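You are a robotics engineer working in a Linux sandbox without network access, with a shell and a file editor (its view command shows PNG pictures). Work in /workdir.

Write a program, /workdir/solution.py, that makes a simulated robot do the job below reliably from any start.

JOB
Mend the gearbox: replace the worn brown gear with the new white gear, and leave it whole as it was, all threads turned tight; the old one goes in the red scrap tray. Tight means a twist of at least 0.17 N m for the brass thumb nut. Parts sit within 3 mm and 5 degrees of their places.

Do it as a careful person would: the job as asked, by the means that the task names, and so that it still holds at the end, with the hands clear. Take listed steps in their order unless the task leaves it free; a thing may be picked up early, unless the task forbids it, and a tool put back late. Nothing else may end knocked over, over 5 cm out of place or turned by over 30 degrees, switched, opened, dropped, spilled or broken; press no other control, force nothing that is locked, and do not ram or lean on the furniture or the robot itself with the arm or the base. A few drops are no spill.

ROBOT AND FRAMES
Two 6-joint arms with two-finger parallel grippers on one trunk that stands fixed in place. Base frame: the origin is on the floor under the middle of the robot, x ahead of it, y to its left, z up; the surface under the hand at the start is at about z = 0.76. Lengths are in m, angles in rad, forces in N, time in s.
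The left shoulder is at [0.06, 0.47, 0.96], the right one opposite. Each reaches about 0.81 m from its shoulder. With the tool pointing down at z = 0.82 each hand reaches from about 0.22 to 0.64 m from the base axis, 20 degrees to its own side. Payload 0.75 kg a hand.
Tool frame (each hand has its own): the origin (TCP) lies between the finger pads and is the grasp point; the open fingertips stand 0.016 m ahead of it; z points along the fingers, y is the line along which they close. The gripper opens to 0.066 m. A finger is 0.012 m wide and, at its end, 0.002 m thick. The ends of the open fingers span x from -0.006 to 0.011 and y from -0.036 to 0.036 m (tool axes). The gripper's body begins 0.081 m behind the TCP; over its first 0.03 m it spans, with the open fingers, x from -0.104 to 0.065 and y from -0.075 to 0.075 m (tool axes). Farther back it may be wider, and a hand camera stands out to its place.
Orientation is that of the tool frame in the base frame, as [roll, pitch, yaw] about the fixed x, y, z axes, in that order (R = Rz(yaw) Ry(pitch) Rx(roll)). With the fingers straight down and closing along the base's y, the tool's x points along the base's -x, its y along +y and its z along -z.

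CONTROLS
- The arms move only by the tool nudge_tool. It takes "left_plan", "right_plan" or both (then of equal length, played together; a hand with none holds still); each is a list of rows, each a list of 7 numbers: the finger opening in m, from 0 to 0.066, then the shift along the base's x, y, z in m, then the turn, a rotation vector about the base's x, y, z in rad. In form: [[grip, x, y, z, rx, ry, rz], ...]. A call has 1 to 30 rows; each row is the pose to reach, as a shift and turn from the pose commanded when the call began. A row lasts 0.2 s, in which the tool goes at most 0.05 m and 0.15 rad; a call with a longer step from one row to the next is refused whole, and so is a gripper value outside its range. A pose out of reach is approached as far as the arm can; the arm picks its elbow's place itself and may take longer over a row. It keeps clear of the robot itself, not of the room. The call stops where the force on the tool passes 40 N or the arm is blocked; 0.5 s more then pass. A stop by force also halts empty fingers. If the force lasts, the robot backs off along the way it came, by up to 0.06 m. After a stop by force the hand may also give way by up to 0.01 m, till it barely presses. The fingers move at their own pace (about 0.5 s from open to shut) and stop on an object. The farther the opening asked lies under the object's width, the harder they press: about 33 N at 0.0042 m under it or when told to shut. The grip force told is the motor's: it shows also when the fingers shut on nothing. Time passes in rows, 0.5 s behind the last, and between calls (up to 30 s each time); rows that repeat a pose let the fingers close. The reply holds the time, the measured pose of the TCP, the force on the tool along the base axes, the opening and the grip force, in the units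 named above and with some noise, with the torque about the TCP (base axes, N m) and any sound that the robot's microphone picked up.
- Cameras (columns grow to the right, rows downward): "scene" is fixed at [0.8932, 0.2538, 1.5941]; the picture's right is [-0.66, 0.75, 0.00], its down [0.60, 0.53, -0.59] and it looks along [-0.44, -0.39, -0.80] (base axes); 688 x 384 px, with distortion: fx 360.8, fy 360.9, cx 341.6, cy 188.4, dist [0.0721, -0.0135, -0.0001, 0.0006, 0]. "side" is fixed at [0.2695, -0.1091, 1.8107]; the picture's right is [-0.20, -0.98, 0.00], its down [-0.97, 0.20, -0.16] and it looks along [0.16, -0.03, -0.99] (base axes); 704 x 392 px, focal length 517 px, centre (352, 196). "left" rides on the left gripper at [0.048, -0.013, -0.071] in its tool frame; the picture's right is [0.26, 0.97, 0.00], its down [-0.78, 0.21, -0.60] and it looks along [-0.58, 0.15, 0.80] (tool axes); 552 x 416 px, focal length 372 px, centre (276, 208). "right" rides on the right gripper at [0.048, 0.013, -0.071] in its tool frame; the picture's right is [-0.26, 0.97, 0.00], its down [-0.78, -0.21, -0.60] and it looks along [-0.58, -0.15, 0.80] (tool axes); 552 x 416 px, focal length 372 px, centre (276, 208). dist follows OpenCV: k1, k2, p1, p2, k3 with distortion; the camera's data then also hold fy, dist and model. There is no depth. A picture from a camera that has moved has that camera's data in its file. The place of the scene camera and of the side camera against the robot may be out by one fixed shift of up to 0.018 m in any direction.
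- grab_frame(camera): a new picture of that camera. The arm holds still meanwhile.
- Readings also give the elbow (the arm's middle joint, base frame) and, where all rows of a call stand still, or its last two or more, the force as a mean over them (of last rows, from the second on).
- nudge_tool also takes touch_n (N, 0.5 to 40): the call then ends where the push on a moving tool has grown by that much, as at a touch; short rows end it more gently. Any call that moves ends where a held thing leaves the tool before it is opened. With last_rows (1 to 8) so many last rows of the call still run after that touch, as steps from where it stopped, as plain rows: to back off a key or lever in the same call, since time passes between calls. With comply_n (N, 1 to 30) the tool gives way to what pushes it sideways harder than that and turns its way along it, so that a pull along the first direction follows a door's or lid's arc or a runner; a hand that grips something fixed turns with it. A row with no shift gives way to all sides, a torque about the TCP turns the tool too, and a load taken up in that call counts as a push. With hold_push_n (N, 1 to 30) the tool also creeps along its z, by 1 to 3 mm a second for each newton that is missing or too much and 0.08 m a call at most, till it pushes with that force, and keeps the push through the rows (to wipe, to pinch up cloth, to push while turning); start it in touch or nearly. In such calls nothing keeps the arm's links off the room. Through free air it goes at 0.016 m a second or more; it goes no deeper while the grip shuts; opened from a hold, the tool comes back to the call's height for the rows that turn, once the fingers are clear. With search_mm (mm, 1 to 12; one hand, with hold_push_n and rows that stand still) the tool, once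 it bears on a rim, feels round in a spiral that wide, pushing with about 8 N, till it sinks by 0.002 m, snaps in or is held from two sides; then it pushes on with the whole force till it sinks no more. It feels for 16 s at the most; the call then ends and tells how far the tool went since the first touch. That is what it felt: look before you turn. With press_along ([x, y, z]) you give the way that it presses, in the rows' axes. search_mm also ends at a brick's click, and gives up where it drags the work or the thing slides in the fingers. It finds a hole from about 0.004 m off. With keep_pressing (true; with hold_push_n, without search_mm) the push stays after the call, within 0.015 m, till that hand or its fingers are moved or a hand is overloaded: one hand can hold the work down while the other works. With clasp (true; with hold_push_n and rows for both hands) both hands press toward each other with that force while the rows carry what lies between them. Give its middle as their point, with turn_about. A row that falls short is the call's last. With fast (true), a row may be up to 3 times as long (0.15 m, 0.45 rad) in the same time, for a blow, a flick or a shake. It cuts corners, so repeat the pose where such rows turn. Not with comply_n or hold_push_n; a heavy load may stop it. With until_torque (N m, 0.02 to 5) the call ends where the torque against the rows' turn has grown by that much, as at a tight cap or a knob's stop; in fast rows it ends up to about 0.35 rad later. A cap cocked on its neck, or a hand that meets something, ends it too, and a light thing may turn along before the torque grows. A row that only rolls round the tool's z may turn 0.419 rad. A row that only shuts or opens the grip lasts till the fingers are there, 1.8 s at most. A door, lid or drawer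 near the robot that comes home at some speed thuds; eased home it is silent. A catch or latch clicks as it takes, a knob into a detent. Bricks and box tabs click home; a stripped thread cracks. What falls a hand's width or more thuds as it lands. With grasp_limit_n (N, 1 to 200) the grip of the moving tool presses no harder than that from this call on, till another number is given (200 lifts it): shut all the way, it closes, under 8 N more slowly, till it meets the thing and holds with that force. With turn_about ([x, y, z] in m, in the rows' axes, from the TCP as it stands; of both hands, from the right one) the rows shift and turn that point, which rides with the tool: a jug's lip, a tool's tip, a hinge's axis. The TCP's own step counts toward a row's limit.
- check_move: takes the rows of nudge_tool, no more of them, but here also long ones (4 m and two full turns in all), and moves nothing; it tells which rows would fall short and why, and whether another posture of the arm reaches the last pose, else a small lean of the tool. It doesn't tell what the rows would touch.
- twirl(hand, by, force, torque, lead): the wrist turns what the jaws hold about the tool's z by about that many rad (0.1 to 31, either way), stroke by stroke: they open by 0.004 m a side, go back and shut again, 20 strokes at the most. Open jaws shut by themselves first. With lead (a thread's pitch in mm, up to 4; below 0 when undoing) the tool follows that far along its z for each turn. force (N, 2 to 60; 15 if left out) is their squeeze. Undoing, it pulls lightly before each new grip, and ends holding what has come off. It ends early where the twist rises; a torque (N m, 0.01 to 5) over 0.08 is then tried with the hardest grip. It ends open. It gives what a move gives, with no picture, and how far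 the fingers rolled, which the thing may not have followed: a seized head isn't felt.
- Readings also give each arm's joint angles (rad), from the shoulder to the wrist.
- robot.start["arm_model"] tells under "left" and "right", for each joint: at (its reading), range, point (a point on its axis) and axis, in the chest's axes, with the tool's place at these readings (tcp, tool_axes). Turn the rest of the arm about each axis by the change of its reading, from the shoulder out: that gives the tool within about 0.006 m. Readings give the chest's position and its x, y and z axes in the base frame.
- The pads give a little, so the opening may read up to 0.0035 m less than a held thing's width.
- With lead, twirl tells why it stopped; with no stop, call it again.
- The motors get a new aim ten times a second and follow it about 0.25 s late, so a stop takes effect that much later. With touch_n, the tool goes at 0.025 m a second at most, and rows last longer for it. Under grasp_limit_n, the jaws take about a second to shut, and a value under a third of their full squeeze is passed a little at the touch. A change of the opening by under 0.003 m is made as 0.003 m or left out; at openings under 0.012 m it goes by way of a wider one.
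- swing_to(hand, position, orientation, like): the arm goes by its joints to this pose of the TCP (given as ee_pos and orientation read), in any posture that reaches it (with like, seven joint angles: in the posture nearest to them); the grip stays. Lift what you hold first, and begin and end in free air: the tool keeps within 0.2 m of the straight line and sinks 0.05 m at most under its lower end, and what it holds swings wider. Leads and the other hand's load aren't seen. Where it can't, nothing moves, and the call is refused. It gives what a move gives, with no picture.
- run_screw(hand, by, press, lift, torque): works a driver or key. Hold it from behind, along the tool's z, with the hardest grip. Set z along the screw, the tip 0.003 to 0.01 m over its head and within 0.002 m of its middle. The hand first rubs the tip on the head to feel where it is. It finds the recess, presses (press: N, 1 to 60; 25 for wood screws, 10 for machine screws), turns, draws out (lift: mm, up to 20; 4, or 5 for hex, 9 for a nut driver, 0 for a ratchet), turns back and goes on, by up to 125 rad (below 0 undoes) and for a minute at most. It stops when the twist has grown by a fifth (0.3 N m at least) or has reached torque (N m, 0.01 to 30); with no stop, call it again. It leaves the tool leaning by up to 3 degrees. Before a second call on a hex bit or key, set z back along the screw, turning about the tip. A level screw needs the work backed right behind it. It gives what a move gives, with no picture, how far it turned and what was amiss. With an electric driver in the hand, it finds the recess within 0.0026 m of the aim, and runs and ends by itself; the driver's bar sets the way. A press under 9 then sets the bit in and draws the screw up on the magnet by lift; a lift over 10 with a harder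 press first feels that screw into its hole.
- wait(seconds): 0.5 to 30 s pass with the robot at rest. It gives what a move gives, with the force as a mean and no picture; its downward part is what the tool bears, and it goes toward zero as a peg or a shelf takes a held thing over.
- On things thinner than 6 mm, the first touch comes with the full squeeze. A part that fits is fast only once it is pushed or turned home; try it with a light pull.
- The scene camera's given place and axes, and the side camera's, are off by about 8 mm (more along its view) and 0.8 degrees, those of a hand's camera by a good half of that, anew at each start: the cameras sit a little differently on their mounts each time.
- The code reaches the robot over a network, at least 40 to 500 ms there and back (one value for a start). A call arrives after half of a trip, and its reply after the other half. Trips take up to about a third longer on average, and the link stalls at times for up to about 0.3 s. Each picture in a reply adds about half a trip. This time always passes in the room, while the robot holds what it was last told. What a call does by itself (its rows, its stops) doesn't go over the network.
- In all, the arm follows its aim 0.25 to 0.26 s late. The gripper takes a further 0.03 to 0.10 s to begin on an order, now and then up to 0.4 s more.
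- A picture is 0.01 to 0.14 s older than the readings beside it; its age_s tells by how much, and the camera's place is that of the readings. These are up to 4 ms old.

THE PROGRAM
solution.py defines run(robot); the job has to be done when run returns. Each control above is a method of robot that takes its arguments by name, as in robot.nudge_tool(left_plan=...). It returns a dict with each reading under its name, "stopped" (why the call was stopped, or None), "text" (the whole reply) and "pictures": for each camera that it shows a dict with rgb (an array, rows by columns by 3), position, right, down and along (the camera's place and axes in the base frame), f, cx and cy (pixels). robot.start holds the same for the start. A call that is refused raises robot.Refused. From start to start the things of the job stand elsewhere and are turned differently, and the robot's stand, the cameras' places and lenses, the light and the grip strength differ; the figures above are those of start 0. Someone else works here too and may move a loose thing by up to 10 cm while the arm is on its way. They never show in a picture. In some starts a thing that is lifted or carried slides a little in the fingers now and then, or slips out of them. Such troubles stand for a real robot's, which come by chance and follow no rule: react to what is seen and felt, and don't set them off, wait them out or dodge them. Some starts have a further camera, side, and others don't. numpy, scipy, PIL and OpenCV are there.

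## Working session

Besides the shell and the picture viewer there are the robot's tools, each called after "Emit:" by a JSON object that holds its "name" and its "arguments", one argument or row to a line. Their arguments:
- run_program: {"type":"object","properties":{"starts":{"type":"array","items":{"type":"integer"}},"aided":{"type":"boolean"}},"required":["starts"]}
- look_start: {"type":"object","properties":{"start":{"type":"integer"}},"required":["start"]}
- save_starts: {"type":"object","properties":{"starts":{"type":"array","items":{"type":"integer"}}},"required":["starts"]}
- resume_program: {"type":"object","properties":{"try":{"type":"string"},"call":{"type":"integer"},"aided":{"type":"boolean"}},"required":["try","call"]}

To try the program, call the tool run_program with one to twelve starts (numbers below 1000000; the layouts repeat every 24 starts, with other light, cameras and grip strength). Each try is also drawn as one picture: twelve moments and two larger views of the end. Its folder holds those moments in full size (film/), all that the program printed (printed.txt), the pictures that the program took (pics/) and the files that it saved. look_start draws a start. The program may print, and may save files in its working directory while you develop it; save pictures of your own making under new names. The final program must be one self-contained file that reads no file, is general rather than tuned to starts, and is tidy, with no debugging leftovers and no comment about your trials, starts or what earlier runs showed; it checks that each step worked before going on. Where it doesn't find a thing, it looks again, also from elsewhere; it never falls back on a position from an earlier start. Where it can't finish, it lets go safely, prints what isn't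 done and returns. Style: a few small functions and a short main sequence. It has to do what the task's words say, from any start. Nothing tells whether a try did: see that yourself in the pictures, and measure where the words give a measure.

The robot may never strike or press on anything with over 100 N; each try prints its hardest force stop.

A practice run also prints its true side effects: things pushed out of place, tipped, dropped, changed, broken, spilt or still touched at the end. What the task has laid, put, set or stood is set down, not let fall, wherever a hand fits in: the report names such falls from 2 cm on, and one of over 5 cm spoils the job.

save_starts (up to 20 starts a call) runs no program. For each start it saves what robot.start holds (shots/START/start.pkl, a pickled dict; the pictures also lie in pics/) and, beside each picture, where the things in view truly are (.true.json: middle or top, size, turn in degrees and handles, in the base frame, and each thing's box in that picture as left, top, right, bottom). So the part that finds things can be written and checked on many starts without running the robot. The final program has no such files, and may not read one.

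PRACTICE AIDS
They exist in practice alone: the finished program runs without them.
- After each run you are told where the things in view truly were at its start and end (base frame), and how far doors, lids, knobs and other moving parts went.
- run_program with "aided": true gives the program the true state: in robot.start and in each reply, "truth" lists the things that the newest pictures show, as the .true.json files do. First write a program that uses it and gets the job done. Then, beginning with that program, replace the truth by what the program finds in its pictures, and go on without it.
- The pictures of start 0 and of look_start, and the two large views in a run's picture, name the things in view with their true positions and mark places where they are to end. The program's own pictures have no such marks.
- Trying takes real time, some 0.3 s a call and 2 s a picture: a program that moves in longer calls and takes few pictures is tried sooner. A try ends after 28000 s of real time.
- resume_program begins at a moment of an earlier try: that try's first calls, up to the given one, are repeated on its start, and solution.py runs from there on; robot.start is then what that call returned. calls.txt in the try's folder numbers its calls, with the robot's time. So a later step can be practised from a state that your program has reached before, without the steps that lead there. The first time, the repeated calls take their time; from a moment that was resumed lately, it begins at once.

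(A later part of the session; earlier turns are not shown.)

```bash
cd /workdir; ls; wc -l src/*.py; cat src/c_hand.py
```

```text
__pycache__
build.py
core.py
drop.py
drop2.py
drop3.py
drop4.py
drop5.py
exp.py
lg.sh
lib2.py
mont.py
mv.py
old
pics
plot.py
runs
sb.sh
shots
solution.py
src
start0
tools.py
v
vis0.py
  230 src/a_geometry.py
  159 src/b_view.py
  240 src/c_hand.py
  396 src/d_find.py
  607 src/e_job.py
  138 src/z_dev.py
 1770 total


# ---------------------------------------------------------------- arms

WRIST = 0.2  # from the wrist's centre to the tool
REACH = 0.581  # how far from the shoulder the wrist's centre is taken for fine work
PLAY = np.array([0.011, 0.034, 0.03, 0.006, -0.009, 0.012])  # joint travel that overcomes friction
EASE = np.array([0.004, 0, 0, 0.002, 0, 0.004])  # joint travel that stops the creep after a move
JOINTS = np.array([(-3, -1.8, -0.1, -1.4, 0.3, -2.95), (3, 1.2, 3.1, 1.4, 2.1, 2.95)])  # the ranges that are used
STILL = np.zeros(6)


def ramp(start, end, step=0.04, angle=0.13):
    count = int(np.ceil(max(1, norm((end - start)[:3]) / step, norm((end - start)[3:]) / angle)))
    return [start + (end - start) * k / count for k in range(1, count + 1)]


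class Hand:
    """One arm with its gripper and camera. Poses are true ones, as far as it is calibrated."""

    def __init__(self, robot, side):
        self.robot, self.side, self.reply = robot, side, robot.start
        self.model = robot.start["arm_model"][side]
        self.chest = shift(*robot.start["chest position"])
        self.shoulder = apply(self.chest, self.model["point"][1])
        self.sign = k = 1 if side == "left" else -1
        axes = [[0.2561 * k, -0.776, -0.5763], [0.9666, 0.2047 * k, 0.1539 * k], [-0.0014 * k, -0.5965, 0.8026]]
        self.mount = self.drawn_mount = pose(Rotation.from_matrix(axes).as_matrix(), (0.0485, -0.0125 * k, -0.0709))
        self.offsets = np.zeros(6)  # of the joints from their readings
        self.axis = None  # the commanded direction of the fingers, as long as it is known
        self.opening = 0.066
        self.other, self.resting = None, True
        self.part = self.hold = None  # what it holds, and that part's pose in the tool's frame
        self.heard = ""  # all sounds so far

    def reading(self, name):
        return np.array(self.reply[f"{self.side}_{name}"])

    @property
    def joints(self):
        return np.delete(self.reading("joint angles"), 2)

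    @property
    def roll(self):
        return -self.sign * (self.joints[5] + self.offsets[5])

    @property
    def width(self):
        return float(self.reading("gripper_width"))

    @property
    def read(self):
        return pose(Rotation.from_euler("xyz", self.reading("orientation")).as_matrix(), self.reading("ee_pos"))

    @property
    def tool(self):
        return self.correction(self.joints, self.offsets) @ self.read

    def correction(self, joints, offsets):
        return self.forward(joints + offsets)[0] @ inv(self.forward(joints)[0])

    def forward(self, joints):
        """The tool's pose and Jacobian at these joint angles."""
        frame, hinges = self.chest, []
        for k, angle in zip((0, 1, 3, 4, 5, 6), joints):
            axis, point = np.array(self.model["axis"][k]), np.array(self.model["point"][k])
            axis = axis / norm(axis)
            hinges.append((frame[:3, :3] @ axis, apply(frame, point)))
            frame = frame @ shift(*point) @ turn(*axis * (angle - self.model["at"][k])) @ shift(*-point)
        frame = frame @ pose(Rotation.from_matrix(np.array(self.model["tool_axes"]).T).as_matrix(), self.model["tcp"])
        axes, points = np.array(hinges).transpose(1, 0, 2)
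        return frame, np.hstack([np.cross(axes, frame[:3, 3] - points), axes]).T

    def inverse(self, target):
        """The joint readings at which the tool has this pose."""
        joints = self.joints
        for _ in range(60):
            frame, slopes = self.forward(joints)
            step = np.linalg.solve(slopes.T @ slopes + 1e-5 * np.eye(6), slopes.T @ gap(frame, target))
            joints = joints + step * min(1, 0.2 / (abs(step).max() + 1e-12))
            if abs(step).max() < 1e-5:
                break
        return np.r_[joints[:5], wrap(joints[5])] - self.offsets

    def easiest(self, targets, cost):
        """The cheapest of some poses that the joints allow, after its cost."""
        for price, k in sorted((cost(target), k) for k, target in enumerate(targets))[:30]:
            joints = self.inverse(targets[k])
            if (JOINTS[0] < joints).all() and (joints < JOINTS[1]).all():
                return price, targets[k]
        return np.inf, min(targets, key=cost)

    def way_to(self, target):
        return gap(self.read, self.forward(self.inverse(target))[0])

    def radius(self, points):
        return norm(np.asarray(points)[..., :2] - self.shoulder[:2], axis=-1)

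    def stretch(self, target):
        return norm(apply(target, (0, 0, -WRIST)) - self.shoulder)

    def facing(self, place):
        """The tool pointing down at a place, with its wrist unrolled."""
        x, y = np.asarray(place)[:2] - self.shoulder[:2]
        return shift(*place) @ turn(z=np.arctan2(y, x)) @ DOWN

    def viewpoint(self, place, distance, roll=0.0, lean=0.0, aside=0.0):
        """A pose within reach from which the camera sees a place between the fingers."""
        sight = apply(self.mount, np.array([0, -0.25, 1]) * distance)
        for more in np.arange(0, 0.9, 0.05):
            target = self.facing(place) @ turn(-aside, -lean - more) @ turn(z=roll) @ shift(*-sight)
            if self.stretch(target) < 0.57:
                break
        return target

    def send(self, rows, openings=None, **options):
        """Plays rows of shifts and turns and tells why they were stopped, if they were."""
        plan = [[float(opening), *map(float, row)] for opening, row in zip(openings or [self.opening] * 30, rows)]
        self.reply = self.robot.nudge_tool(**{f"{self.side}_plan": plan}, **options)
        self.heard += self.reply.get("heard") or ""
        stop = self.reply["stopped"]
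        self.axis = None if stop or self.axis is None else apply(turn(*rows[-1][3:]), self.axis)
        if self.part and (self.width < 8 * MM < self.part.bite(self.hold)[1] or "left the tool" in (stop or "")):
            raise Setback(f"the {self.part.name} slipped out of the fingers")
        if "passed its limit" in (stop or "") or "blocked" in (stop or ""):
            raise Setback(f"the {self.side} hand ran into something")
        return stop

    def swing(self, target):
        """Goes by the joints, which also makes the commanded pose a known one."""
        joints = self.inverse(target)
        frame = self.forward(joints)[0]
        self.reply = self.robot.swing_to(hand=self.side, position=frame[:3, 3].tolist(),
                                         orientation=Rotation.from_matrix(frame[:3, :3]).as_euler("xyz").tolist(),
                                         like=np.insert(joints, 2, 0).tolist())
        self.axis = frame[:3, 2]

    def go(self, *targets, step=0.04, **options):
        """Moves through poses, to within some millimetres."""
        rows = [STILL]
        for target in targets:
            rows += ramp(rows[-1], self.way_to(target), step)
        rows, done, stop = rows[1:] + rows[-1:], STILL, None
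        while rows and not stop:
            stop = self.send([gap(twist(done), twist(row)) for row in rows[:30]], **options)
            rows, done = rows[30:], rows[:30][-1]
        return stop

    def raised(self, target):
        """A pose, lifted to a height that clears everything and drawn in to where that can be reached."""
        target = at_height(target, max(CARRY, target[2, 3]))
        if self.part:
            target = shift(z=max(0, CARRY - 0.035 - self.part.bottom(target @ self.hold))) @ target
        inward = (self.shoulder - target[:3, 3]) * [1, 1, 0]
        return shift(*inward / norm(inward) * max(0, self.stretch(target) - 0.588)) @ target

    def travel(self, target):
        """Moves to a pose by way of a height that clears everything, once the other hand is out of the way."""
        if not self.other.resting:
            self.other.rest()
        self.resting = False
        for _ in range(3):  # a long turn could go the wrong way round, so the wrist rolls first
            high, way = self.raised(self.tool), self.inverse(target) - self.joints
            if abs(way[5]) > max(0.5, 2.3 - abs(way[0])):
                self.go(high, high @ turn(z=-self.sign * np.clip(way[5], -2.5, 2.5)))
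        self.go(self.raised(self.tool), self.raised(target), target)
        if norm(gap(self.tool, target)[:3]) > 0.04:
            raise Setback(f"the {self.side} arm doesn't get where it should")

    def slack(self, way):
        """The move that takes up the friction of the three big joints toward the given directions."""
        frame, slopes = self.forward(self.joints)
        torque = -(slopes[:3] + np.cross(slopes[3:].T, -WRIST * frame[:3, 2]).T).T @ self.reading("force")
        lever = self.radius(apply(frame, (0, 0, -WRIST))) / 0.5
        middle, friction = np.array([0, -0.7 * lever, -0.15]), np.array([0.5, 2.1 * lever, 1.2])
        return slopes[:, :3] @ (friction * (way[:3] - np.clip((torque[:3] - middle) / friction, -2, 2))) * 0.0068

    def relax(self):
        self.send([self.slack(STILL)] * 3)

    def line(self, target, step=0.004):
        """A short straight move that allows for the joints' friction."""
        start = self.slack(np.clip((self.inverse(target) - self.joints) / 0.008, -1, 1))
        end = start + self.way_to(target)
        step = max(step, norm((end - start)[:3]) / 24)
        return self.send(ramp(STILL, start) + ramp(start, end, step) + [end] * 2)

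    def press(self, force, rows=3):
        self.send([STILL] * rows, hold_push_n=force, press_along=[0, 0, -1])

    def settle(self, target, again=False):
        """Comes to a pose with every joint moving its usual way, so that friction leaves the same error."""
        slopes = self.forward(self.inverse(target))[1]
        end = self.way_to(target) + (slopes @ EASE if again else self.slack(np.ones(6)))
        back = end - slopes @ PLAY
        self.send(ramp(STILL, back, 0.03) + [back] + ramp(back, end, 0.008) + [end] * 2 + [end - slopes @ EASE] * 2)

    def servo(self, target, measure, sideways, upward, again=False):
        """Settles on a pose, and again for as long as measure() gives one that is too far off."""
        for k in range(6):
            self.settle(target, again or k > 0)
            target = measure()
            miss = gap(self.tool, target)
            if norm(miss[:2]) < sideways * (1 + k / 4) and abs(miss[2]) < upward * (1 + k / 4):
                break
        return target

    def rolling(self, angle, step=0.415):
        count = int(np.ceil(abs(angle) / step)) or 1
        axis = self.read[:3, 2] if self.axis is None else self.axis
        return [np.r_[0, 0, 0, axis * angle * k / count] for k in range(1, count + 1)]

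    def roll_to(self, angle):
        rows = self.rolling(angle - self.roll)
        self.send(rows + rows[-1:])

    def grip(self, opening):
        self.opening = opening
        self.send([STILL] * 2, grasp_limit_n=200)

    def look(self):
        picture = self.robot.grab_frame(camera=self.side)["pictures"][self.side]
        return View(picture, self.tool @ self.mount, [planes @ self.mount for planes in finger_solids(self.width)])

    def look_at(self, place, distance, **attitude):
        self.travel(self.viewpoint(place, distance, **attitude))
        return self.look()

    def find_fingers(self, view):
        """Tells the camera's seat on the gripper from where the fingers show."""
        blinds, view.blinds = view.blinds, []
        shape, slack = finger_edges(self.width), np.repeat([5 * MM, 0.01], 3)
        guesses = [view.camera @ shift(z=depth * MM) @ inv(self.mount) for depth in range(-15, 16, 3)]
        tool, share = view.fit(shape, view.match(shape, guesses, 40, slack)[0], slack, (2, 2))
        view.blinds = blinds
        return (inv(tool) @ view.camera, view.matches) if share > 0.7 else (self.mount, None)

    def rest(self):
        self.travel(self.facing((0.3, 0.52 * self.sign, 1.03)))
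        self.resting = True
```

```bash
cd /workdir; cat src/e_job.py
```

```text
# ---------------------------------------------------------------- the job

SWEEP = 5.39  # the longest roll of the wrist
TIGHT = 0.17
ON_PIN = np.array([1 * MM, 1 * MM, 5 * MM, 0.003, 0.003, 0.05])
HELD = np.array([2 * MM] * 3 + [0.004, 0.004, 0.05])
BODY = np.array([(x, y, -81) for x in (-104, 65) for y in (-75, 75)] + [(65, 0, -62)]) * MM  # the gripper's corners
SLIDES = np.array([shift(x * MM, 0, z * MM) for x in range(-12, 13) for z in range(-12, 19)])


class Job:
    """The steps of the repair. One hand does the work; the other only brings things within its reach."""

    def __init__(self, robot):
        self.hands = [Hand(robot, "right"), Hand(robot, "left")]
        self.hands[0].other, self.hands[1].other = self.hands[::-1]
        self.box = Gearbox()
        self.chart = self.tray = None
        self.refused, self.setbacks = robot.Refused, 0
        self.blocked, self.tried = [], []  # places where nothing could be set down, and grips that failed

    @property
    def hand(self):
        return self.hands[0]

    def prepare(self):
        """Finds the gearbox, gives the work to the nearer hand and charts the table."""
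        for hand in self.hands:
            hand.swing(hand.facing((0.3, 0.52 * hand.sign, 1.03)))
            hand.mount = hand.find_fingers(hand.look())[0]
        find_gearbox(self.hands, self.box)
        self.hands.sort(key=lambda hand: self.farthest_nut(hand, self.box.pose))
        calibrate(self.hand, self.box)
        self.chart = survey(self.hand, self.box)
        self.tray = red_square(self.chart, self.chart.wood())
        if self.tray is None:
            self.tray = find_tray(self.hand, self.box, self.chart.wood(), apply(self.box.pose, (0.12, -0.15, -0.086)))

    # ------------------------------------------------------------ choosing places and grips

    def farthest_nut(self, hand, frame):
        return max(hand.radius(apply(frame, (nut.x, 0, 0))) for nut in self.box.nuts)

    def effort(self, hand, target):
        """How awkward a pose of the tool is, and whether the gripper's body comes near anything."""
        ridge = apply(inv(target), self.box.ridge())
        body = (ridge[:, 2] < -0.07) & (abs(ridge[:, 0] + 0.02) < 0.1) & (abs(ridge[:, 1]) < 0.09)
        x, y, z = untwist(inv(hand.facing(target[:3, 3])) @ target)[3:]
        lean = np.pi - tilt(target)
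        return (40 * max(0, hand.stretch(target) - 0.545) + 0.15 * abs(z) + 0.5 * lean + 5 * body.any()
                + 200 * max(0, TABLE + 0.03 - apply(target, BODY)[:, 2].min())
                + 6 * max(0, lean - 0.4) * (hand is not self.hand))

    def attitude(self, part):
        """The roll and the least lean with which the hand can move a part all along its pin."""
        top = self.box.on_pin(part, 0.02 if part.shape is NUT else 0.038)
        roll = wrap(heading(self.hand.facing(top[:3, 3]) @ DOWN) - heading(top))
        if part.shape is not NUT:
            roll = np.pi * (abs(roll) > np.pi / 2)  # the jaws go across the gearbox
        return roll, min(np.arange(-0.5, 0.01, 0.01),
                         key=lambda lean: 100 * max(0, self.hand.stretch(top @ part.grasp(roll, lean)) - REACH) - lean)

    def tool_on(self, part, z):
        """The tool's pose that grips a part at this height on its pin."""
        return self.box.on_pin(part, z) @ part.grasp(*self.attitude(part))

    def laying(self, hand, part, hold, place):
        """The easiest pose of the tool that sets a part down as nearly upright as may be, after its cost."""
        def cost(target):
            falls_back = part.upturned and tilt(target @ hold) > 1.8
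            return self.effort(hand, target) + 3 * tilt(target @ hold) + 4 * falls_back

        pitch = np.arctan2(hold[int(endwise(hold)), 2], -hold[2, 2])
        targets = []
        for give in {0.0} if abs(pitch) < 0.5 else {pitch - lean for lean in np.arange(-0.8, 0.81, 0.08)} | {0.0}:
            frame = inv(hold) @ (turn(x=give) if endwise(hold) else turn(y=-give))
            middle = apply(frame @ hold, (0, 0, part.top / 2))
            low = min(part.bottom(frame @ hold), lowest_tip(frame, hand.width) + 0.5 * MM)
            if frame[2, 2] < -0.68:
                targets += [shift(*place) @ turn(z=a) @ shift(*-middle[:2], -low) @ frame for a in ROUND]
        return hand.easiest(targets, cost)

    def pains(self, hand, part):
        """A cost for poses of the tool: the effort, and how much of the open fingers would touch other things."""
        solids = self.box.solids() + [planes @ inv(other.pose) for other in self.box.loose(part)
                                      for planes in other.shape.solids]
        solids += [prism(circle(14), 0, 25) @ shift(*-self.tray[:2] - np.array(wall) * MM, -TABLE)
                   for wall in circle(60)]
        points = finger_points(part.opening, np.linspace(FINGER[1], FINGER[2], 14), 5).reshape(-1, 3)

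        def cost(target):
            near = np.c_[apply(target, points), np.ones(len(points))]
            touches = sum((near @ planes.T < 4 * MM).all(1).sum() for planes in solids)
            failures = sum(norm(gap(target, tried) / ([0.03] * 3 + [0.3] * 3)) < 1 for tried in self.tried)
            return self.effort(hand, target) + 0.5 * np.sqrt(touches) + 0.08 * touches + 2 * failures

        return cost

    def off_limits(self, points, margin):
        """Which places are on or beside the plate or the tray."""
        local = apply(inv(self.box.pose), points)[..., :2] / MM
        return ((abs(local - [77, 16]) < np.array([153, 60]) + margin / MM).all(-1)
                | (norm(points[..., :2] - self.tray[:2], axis=-1) < 0.065 + margin))

    def in_the_open(self, place):
        """Whether a place is known to be clear of tall things other than the gearbox."""
        return self.off_limits(place, 0.02) or self.chart.bare()[self.chart.cell(around(place, 0.03))].sum() > 2

    def free_spot(self, part, helper=None):
        """A bare place on the table where a part can be set down and picked up again."""
        points, hand = self.chart.points, self.hand
        mask = self.chart.bare() & ~self.off_limits(points, 0.005)
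        for other in self.box.loose(part):
            mask &= norm(points[..., :2] - other.pose[:2, 3], axis=-1) > (0.07 if other.shape is COVER else 0.025)
        for place in self.blocked:
            mask &= norm(points[..., :2] - place[:2], axis=-1) > 0.03
        spare = self.chart.room(mask) - (0.07 if part.shape is COVER else 0.025)
        ridge = norm(points[..., None, :2] - self.box.ridge()[:, :2], axis=-1).min(-1)
        cost = (30 * np.maximum(0, 0.008 - spare) - 3 * np.minimum(spare, 0.03) + 5 * np.maximum(0, 0.15 - ridge)
                + 10 * np.maximum(0, abs(hand.radius(points) - 0.39) - 0.13) + 0.3 * ridge)
        if helper:
            cost += 4 * np.maximum(0, helper.radius(points) - 0.54)
        return points.reshape(-1, 3)[cost.argmin()]

    # ------------------------------------------------------------ looking

    def inspect(self, unsure=None):
        """Makes sure where the gearbox is, from well above it."""
        hand, box = self.hand, self.box
        hand.opening = 0.066
        view = hand.look_at(box.pose[:3, 3], 0.2)
        found, share = view.track(box.shape(unsure), box.pose, UPRIGHT, 80)
        if share > (0.45 if norm(gap(box.pose, found)[:3]) < 5 * MM else 0.58):
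            box.stand_at(found)
        else:
            find_gearbox([hand], box, [box.pose[:3, 3]])

    def sighted(self, view, unsure=None):
        if not sight(view, self.box, unsure):
            raise Setback("the gearbox is not where it was")
        return self.box.pose

    def check_hold(self, hand, view):
        """Measures how the held part sits in the fingers, tells whether it could, and screens the part off."""
        def fit(guess):
            frame, score = view.fit(shape, guess, HELD, (4, 3, 2, 2))
            return frame, min(score, view.proof(shape, frame) + 0.33)

        shape, slides = hand.part.shape, SLIDES[SLIDES[:, 2, 3] <= hand.part.top - hand.part.floor]
        found, share = fit(hand.tool @ hand.hold)
        merit = share + 0.06
        for angle in sorted(np.arange(-13, 14) * 0.06, key=abs) if share < 0.8 else ():
            if abs(angle) > 0.37 and share > 0.55:
                break
            guesses = hand.tool @ slides @ shift(z=0.012) @ turn(y=angle) @ shift(z=-0.012) @ hand.hold
            other = fit(view.choose(shape, guesses)[0])
            if other[1] - 0.3 * min(abs(angle), 0.4) > merit:
                (found, share), merit = other, other[1] - 0.3 * min(abs(angle), 0.4)
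        if share > 0.45:
            hand.hold = inv(hand.tool) @ found
        local = inv(hand.mount) @ hand.hold
        view.blinds = view.blinds + [planes @ inv(local) - [0, 0, 0, 2.5 * MM] for planes in shape.solids]
        return share > 0.45

    def on_its_pin(self, part, view, heights):
        """Looks for a part on its pin near these heights, and notes how high it is."""
        sight(view, self.box, part)
        seat = self.box.on_pin(part, 0)
        slack = ON_PIN * [2, 1, 1, 1, 10, 1] if part.shape is COVER else ON_PIN
        found, share = view.match(part.shape, [seat @ shift(z=z) for z in heights], 4, slack)
        place = apply(inv(seat), found[:3, 3])
        log("   ON PIN", part.name, place / MM, "%.2f tilt %.1f" % (share, np.degrees(tilt(found))))
        if share < (0.6 if part.shape is COVER else 0.5) or norm(place[:2]) > 3 * MM:
            return False
        part.z = apply(inv(seat) @ found, part.foot)[2]
        return True

    def locate(self, part):
        """Finds out where a part has got to."""
        hand = self.hand
        if part.fitted:
            part.pose = self.box.on_pin(part, part.z)
        part.fitted = True
        with suppress(Setback):  # a fallen cover may hide the gearbox
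            self.inspect(part)
        hand.travel(shift(z=0.07 if part.shape is COVER else 0.03) @ self.tool_on(part, 0.02))
        part.fitted = self.on_its_pin(part, hand.look(), np.arange(part.seat, part.tip, 3 * MM))
        if not part.fitted:
            self.stage(part)

    def search(self, part):
        """Looks for a loose part, first where it was last seen, and makes sure of it from nearer."""
        places = [] if part.pose is None else around(at_height(part.pose, TABLE)[:3, 3], 0.1)
        places += sorted(((x, y + (0.08 * row + 0.05 * self.setbacks) % 0.16, TABLE)
                          for row, x in enumerate((0.3, 0.42, 0.54)) for y in np.arange(-0.72, 0.6, 0.16)),
                         key=lambda place: norm(place - apply(self.box.pose, (-0.22, -0.08, 0))))
        for place in places:
            hand = nearest(self.hands, place) if self.hand.radius(place) > 0.6 else self.hand
            hand.opening, pains = 0.066, self.pains(hand, part)
            first, share = spot_part(hand.look_at(place, 0.27), self.box, part)
            if share > 0.52 or share > 0.4 and self.in_the_open(first[:3, 3]):
                distance = min((0.15, 0.2, 0.25)[part.shape is COVER:],
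                               key=lambda far: 10 * far + pains(hand.viewpoint(first[:3, 3], far - 0.02)))
                hand.opening = part.opening
                found, again = spot_part(hand.look_at(first[:3, 3], distance), self.box, part, first)
                if again > max(0.38, 0.88 - share) and norm(found[:2, 3] - first[:2, 3]) < 0.04:
                    part.pose = found
                    return
        raise Setback(f"the {part.name} can't be found")

    # ------------------------------------------------------------ taking and laying down

    def close_in(self, hand, part, measure, target):
        """Brings the open fingers around a part; measure(view) gives the pose wanted."""
        hand.opening = part.opening
        hand.travel(target @ shift(z=-0.05))
        self.descend(hand, part, measure, target)

    def descend(self, hand, part, measure, target):
        hover = shift(z=-0.022)
        if part.shape is NUT and part.fitted:
            hand.swing(target @ shift(z=-0.05))
        target = hand.servo(measure(hand.look()) @ hover, lambda: measure(hand.look()) @ hover, 1.5 * MM, 3 * MM)
        target = target @ inv(hover)
        shortfall = 0
        for leeway in np.array([2, 3, 4, 4]) * MM:
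            hand.line(target)
            miss = gap(hand.tool, target)
            if norm(miss[:2]) < leeway + 1 * MM and -leeway < miss[2] < leeway + 1.5 * MM:
                return
            shortfall += max(0, -miss[2])
            if shortfall > 14 * MM:  # the fingertips have landed on something
                break
        raise Setback(f"the fingers don't get around the {part.name}")

    def seize(self, hand, part, found):
        """Shuts the fingers, which sets the part square between them."""
        hand.grip(0)
        hold = inv(hand.tool) @ found
        middle, width = part.bite(hold)
        if not -3 * MM < hand.width - width < (0.024 if part.tumbled else 3 * MM):
            raise Setback(f"the fingers missed the {part.name}")
        square = np.cross(hold[:3, 2], hold[:3, 2] * ([0, 1, 0] if endwise(hold) else [1, 0, 1]))
        hold[:3, :3] = turn(*square)[:3, :3] @ hold[:3, :3]
        hold[1, 3] -= apply(hold, middle)[1]
        hand.part, hand.hold = part, hold
        self.check_hold(hand, hand.look())

    def let_go(self, hand):
        part, part.pose = hand.part, hand.tool @ hand.hold
        hand.part = None
        hand.grip(min(0.066, part.opening + (0 if part.fitted else 0.01)))
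        return part

    def pick(self, hand, part, target, slack):
        def measure(view):
            found, share = view.track(part.shape, part.pose, slack, 50)
            if share < 0.45:
                raise Setback(f"the {part.name} is not where it was")
            part.pose = level(found) if slack is UPRIGHT else found
            spin = 0 if part.shape is COVER else heading(inv(planned) @ part.pose)
            return part.pose @ turn(z=-spin) @ inv(planned) @ target

        planned = part.pose
        self.tried.append(target)
        self.close_in(hand, part, measure, target)
        self.seize(hand, part, part.pose)
        self.tried.pop()
        unhook = part.pose[:2, 2] * 0.01 * (part.shape is COVER)
        hand.line(shift(*unhook, 0.02) @ hand.tool)

    def set_down(self, hand, place):
        """Lowers the held part until it bears on something, lets it go, and tells whether it stands upright."""
        part = hand.part
        place = place + [0, 0, self.box.height - BOX_TOP if hand is self.hand else 8 * MM]
        hand.travel(shift(z=0.028) @ self.laying(hand, part, hand.hold, place)[1])
        self.check_hold(hand, hand.look())
        target = self.laying(hand, part, hand.hold, place)[1]
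        hand.line(target)
        hand.press(1, 5)
        part.hindered = not part.hindered and hand.tool[2, 3] > target[2, 3] + 0.009
        if part.hindered:  # if it happens twice running, the part rather hangs lower than it seems
            self.blocked.append(place)
            raise Setback(f"something is in the {part.name}'s way")
        self.let_go(hand)
        if endwise(hand.hold):  # the part leans on the lower finger till the hand stands straight
            hand.line(level(hand.tool @ DOWN) @ DOWN)
        hand.line(hand.tool @ shift(z=-0.04))
        found, share = hand.look().track(part.shape, level(part.pose))
        upright = share > 0.45 and tilt(part.pose) < 0.15
        part.pose = level(found if upright else part.pose)
        return upright

    def handy(self, part):
        place = part.pose[:3, 3]
        return tilt(part.pose) < 0.15 and self.hand.radius(place) < 0.555 and not self.off_limits(place, 0.012)

    def stage(self, part):
        """Finds a loose part and moves it, in several goes if it has tumbled, till it stands handy."""
        for _ in range(6):
            self.search(part)
            if self.handy(part):
                return
            options = []
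            for hand in self.hands:
                spot, pains = self.free_spot(part, None if hand is self.hand else hand), self.pains(hand, part)
                for lean in np.arange(-3.1, 3.11, 0.1) if part.tumbled else np.arange(-0.6, 0.61, 0.15):
                    if part.grips(lean):
                        cost, target = hand.easiest(part.grips(lean), pains)
                        end = self.laying(hand, part, inv(target) @ part.pose, spot)[0]
                        options.append((cost + end + abs(lean) * (not part.tumbled), hand, target, spot))
            cost, hand, target, spot = min(options, key=lambda option: option[0], default=(np.inf, None, None, None))
            log("   PLAN %.2f" % cost, hand and hand.side, "tilt %.0f" % np.degrees(tilt(part.pose)), hand and np.degrees(np.pi - tilt(target)), hand and np.degrees(hand.inverse(target)))
            if cost > 16:
                raise Setback(f"the fingers can't get at the {part.name}")
            self.pick(hand, part, target, FREE)
            if self.set_down(hand, spot) and self.handy(part):
                return
        raise Setback(f"the {part.name} doesn't stand up")

    def fetch(self, part):
        """Gets a part into the working hand, from the gearbox or from the table."""
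        if part.fitted:
            self.unscrew(part) if part.shape is NUT else self.pull_off(part)
            return
        roll, lean = self.attitude(part)
        deeper = shift(z=-2.5 * MM * (part.shape is NUT))
        targets = [part.pose @ deeper @ part.grasp(a, lean) for a in ([roll] if part.shape is COVER else ROUND)]
        self.pick(self.hand, part, self.hand.easiest(targets, self.pains(self.hand, part))[1], UPRIGHT)

    # ------------------------------------------------------------ taking apart

    def close_in_on_pin(self, part):
        def measure(view):
            self.sighted(view, None if part.z == part.seat else part)
            return self.tool_on(part, part.z)

        self.inspect(part)
        self.close_in(self.hand, part, measure, self.tool_on(part, part.z))

    def pull_off(self, part):
        hand = self.hand
        self.close_in_on_pin(part)
        self.seize(hand, part, self.box.on_pin(part, part.z))
        part.fitted, part.pose = False, self.box.on_pin(part, part.z)
        for _ in range(3):
            hand.line(self.over_pin(part, 0.038))
            if self.height(part) > 0.033:
                return
        raise Setback(f"the {part.name} doesn't come off")

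    def centre_on(self, nut, roll):
        """Measures a nut's height, rolls the open fingers about it and brings them back if they have strayed."""
        def measure(view):
            if not self.on_its_pin(nut, view, nut.z + np.array([0, -1.5, 1.5]) * MM):
                raise Setback("the thumb nut is not on its stud")
            return self.tool_on(nut, nut.z)

        hand = self.hand
        hand.grip(nut.opening)
        sunk = gap(hand.tool, self.tool_on(nut, nut.z))[2]
        if sunk > 4.5 * MM:
            hand.line(shift(z=sunk) @ hand.tool)
        for _ in range(3):
            if hand.axis is not None:
                hand.relax()
                hand.roll_to(0)
                target = measure(hand.look()) @ turn(z=roll)
                hand.roll_to(roll)
                for _ in range(3):
                    miss = gap(hand.tool, target)
                    log("   NUT %.2f" % (nut.z / MM), miss[:3] / MM, np.degrees(miss[3:]))
                    if norm(miss[:2]) < 3 * MM and abs(miss[2]) < 3 * MM:
                        return
                    if norm(miss[:2]) > 7 * MM:
                        break
                    hand.line(target)
                    hand.relax()
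            hand.line(shift(z=0.025) @ hand.tool)
            self.descend(hand, nut, measure, self.tool_on(nut, nut.z))
        raise Setback("the fingers don't get around the thumb nut")

    def stroke(self, angle, squeeze, pace=0.415, **options):
        """Grips and turns; tells whether the twist ended the turn."""
        hand, rows = self.hand, self.hand.rolling(angle, pace)
        stop = hand.send([STILL] + rows + rows[-1:] * 2, [0] * (len(rows) + 3), grasp_limit_n=squeeze, **options)
        return "torque grew" in (stop or "")

    def unscrew(self, nut):
        self.close_in_on_pin(nut)
        self.centre_on(nut, 0.55)
        self.stroke(-1.1, 200, 0.2)
        for _ in range(14):
            self.centre_on(nut, SWEEP / 2)
            self.stroke(-SWEEP, 15)
            if nut.z > 4.8 * MM and self.lift_nut(nut):
                return
        raise Setback("the thumb nut doesn't come off")

    def lift_nut(self, nut):
        """Tries with a light pull whether the gripped nut is free, and takes it off if so."""
        hand, start = self.hand, self.hand.tool
        hand.grip(0)
        for pull in (0.008, 0.014, 0.014):
            hand.line(shift(z=pull) @ start)
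            rise = hand.tool[2, 3] - start[2, 3]
            if not 0.004 < rise < 0.01:
                break
        if rise >= 0.01:
            self.seize(hand, nut, hand.tool @ inv(start) @ self.box.on_pin(nut, 6.4 * MM))
            nut.fitted, nut.pose = False, level(hand.tool @ hand.hold)
        return not nut.fitted

    def take_off(self, part):
        if part.fitted:
            self.fetch(part)
            self.set_down(self.hand, self.free_spot(part))

    def in_tray(self, part):
        self.hand.opening = 0.066
        self.tray = find_tray(self.hand, self.box, self.chart.wood(), self.tray)
        return not part.fitted and norm(part.pose[:2, 3] - self.tray[:2]) < 0.04

    def scrap(self, part):
        if not self.in_tray(part):
            self.fetch(part)
            self.set_down(self.hand, np.r_[self.tray[:2], TABLE + 0.004])
            if not self.in_tray(part):
                raise Setback("the worn gear is not in the tray")

    # ------------------------------------------------------------ putting together

    def over_pin(self, part, z):
        """The tool's pose that has the held part on its pin's axis, at a height in the gearbox."""
        frame, hold = self.box.on_pin(part, z), self.hand.hold
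        if part.shape is not COVER:
            frame = frame @ turn(z=heading(self.tool_on(part, z)) - heading(frame @ inv(hold)))
        return frame @ inv(hold)

    def height(self, part):
        return apply(inv(self.box.pose) @ self.hand.tool @ self.hand.hold, part.foot)[2]

    def thread_on(self, part):
        """Gets the held part's bore over the tip of its pin."""
        hand, hover = self.hand, part.tip + 3.5 * MM

        def measure():
            view = hand.look()
            if not self.check_hold(hand, view) or apply(hand.hold, (0, 0, part.top))[2] > 11.5 * MM:
                raise Setback(f"the {part.name} sits badly in the fingers")
            if part.shape is not COVER:
                self.sighted(view)
            return self.over_pin(part, hover)

        hand.travel(hand.raised(self.over_pin(part, 0.05)))
        for _ in range(3):
            hand.settle(shift(z=0.012) @ measure())
            hand.servo(measure(), measure, 0.6 * MM, 1.5 * MM, again=True)
            hand.line(self.over_pin(part, part.tip - 7 * MM), step=0.002)
            if self.height(part) > part.tip - 2.5 * MM:
                hand.send([STILL] * 2, hold_push_n=5, search_mm=5)
            off = norm(gap(hand.tool, self.over_pin(part, 0))[:2])
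            if self.height(part) < part.tip - 2.5 * MM and off < 3 * MM:
                return
            hand.line(self.over_pin(part, part.tip + 0.018))
        raise Setback(f"the {part.name} doesn't go on")

    def press_home(self, part):
        """Lowers the held part onto its seat. A gear is turned a little till its teeth mesh, and
        the cover is drawn away from the motor, whose sleeve would catch its rim."""
        for k, wiggle in enumerate((0, 0.06, -0.06, 0.12)):
            target = self.over_pin(part, part.seat - 2 * MM)
            if part.shape is COVER:
                seat = self.box.on_pin(part, part.seat)
                target = seat @ shift(-(2 + k) * MM) @ turn(y=0.015 * (1 + k % 2)) @ inv(seat) @ target
                self.hand.line(shift(z=0.014) @ target)
            self.hand.line(target @ turn(z=0 if part.shape is COVER else wiggle))
            if self.height(part) < part.seat + (4.5 if part.shape is KNOB else 2) * MM:
                return
        raise Setback(f"the {part.name} doesn't go home")

    def snapped(self):
        return "snap" in self.hand.heard.rpartition("pop")[2]

    def snap_on(self):
        for force in (22, 26, 30):
            if not self.snapped():
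                self.hand.press(force, 10)
                self.hand.press(1, 6)
        if not self.snapped():
            raise Setback("the knob doesn't snap on")

    def screw_on(self, nut):
        for strokes in range(14):
            self.centre_on(nut, -SWEEP / 2)
            if nut.seated:
                return self.tighten(nut)
            push = dict(hold_push_n=2, press_along=[0, 0, -1]) if strokes > 2 and nut.z > 5.2 * MM else {}
            self.stroke(SWEEP, 15, **push)
        raise Setback("the thumb nut doesn't run down")

    def tighten(self, nut):
        """Turns with the hardest grip until more than a tight nut's twist has stopped the wrist twice, then nips up.
        Leaning jaws wedge on the nut as they roll past zero, so the later strokes end short of that."""
        stages, stops = ((-1.3, 1.3, 0.1, 1.15), (-1.1, -0.1, 0.05, 1.15), (-0.45, -0.1, 0.04, 1.7)), 0
        for _ in range(24):
            start, end, pace, torque = stages[stops]
            self.centre_on(nut, start)
            stopped = self.stroke(end - start, 200, pace, until_torque=torque * TIGHT)
            log("   TIGHTEN", stops, stopped, "%.2f" % (self.hand.roll - start))
            if stops == 2:
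                return self.hand.grip(nut.opening)
            stops += stopped
        raise Setback("the thumb nut doesn't get tight")

    def put_on(self, part):
        hand = self.hand
        if part.fitted:
            if part.shape is COVER and part.seated:
                part.z = part.seat
                return
            self.close_in_on_pin(part)
            if part.shape is not NUT:
                self.seize(hand, part, self.box.on_pin(part, part.z))
        else:
            if part.shape is COVER:
                hand.travel(hand.raised(self.tool_on(part, 0.03)))
                self.sighted(hand.look())
            self.fetch(part)
            self.thread_on(part)
        if part.shape is not NUT:
            self.press_home(part)
        if part.shape is KNOB:
            self.snap_on()
        part.fitted = True
        if hand.part:
            part.z = self.height(part)
            self.let_go(hand)
        if part.shape is NUT:
            self.screw_on(part)
        hand.line(shift(z=0.04) @ hand.tool @ shift(0.025 * (part.shape is COVER)))
        if not (self.on_its_pin(part, hand.look(), [part.seat]) and part.seated):
            raise Setback(f"the {part.name} is not in its place")
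        part.z = part.seat

    def withdraw(self):
        self.free_hands()
        for hand in self.hands:
            hand.rest()

    # ------------------------------------------------------------ when things go wrong

    def free_hands(self):
        """Lays down what the hands hold and takes them up from the work."""
        for hand in self.hands:
            if hand.part:
                try:
                    hand.send([STILL])
                    hand.line(shift(z=0.02) @ hand.tool)
                    hand.line(hand.raised(hand.tool))
                except Setback:  # it has slipped out, or is caught on something
                    self.let_go(hand)
            if hand.part:
                hand.part.fitted = False
                self.set_down(hand, self.free_spot(hand.part, None if hand is self.hand else hand))
            elif not hand.resting:
                hand.grip(min(0.066, max(0.036, hand.width + 0.01)))
                hand.line(hand.tool @ shift(z=-0.04))

    def attempt(self, step, *parts):
        """Does a step; after a setback it clears up, finds the part anew and has another go."""
        for go in range(8):
            try:
                if go:
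                    self.free_hands()
                    for part in parts if step != self.stage else ():
                        self.locate(part)
                return step(*parts)
            except (Setback, self.refused, ValueError) as trouble:
                reason, self.setbacks = str(trouble), self.setbacks + 1
                print(f"Setback: {reason}")
        raise Unfinished(reason)


def steps(job):
    box = job.box
    off = [box.knob, *box.nuts, box.cover, box.collar]
    return ([(job.prepare,), (job.stage, box.new)]
            + [(job.take_off, part) for part in off] + [(job.scrap, box.worn)]
            + [(job.put_on, part) for part in [box.new] + off[::-1]] + [(job.withdraw,)])


def run(robot):
    job = Job(robot)
    to_do = steps(job)
    try:
        while to_do:
            job.attempt(*to_do[0])
            to_do.pop(0)
        print("The gearbox is mended.")
    except Unfinished as reason:
        names = [" ".join([step.__name__.replace("_", " ")] + [part.name for part in parts]) for step, *parts in to_do]
        print(f"Stopped because {reason}. Not done: {', '.join(names)}.")
        with suppress(Unfinished):
            job.attempt(job.withdraw)
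```

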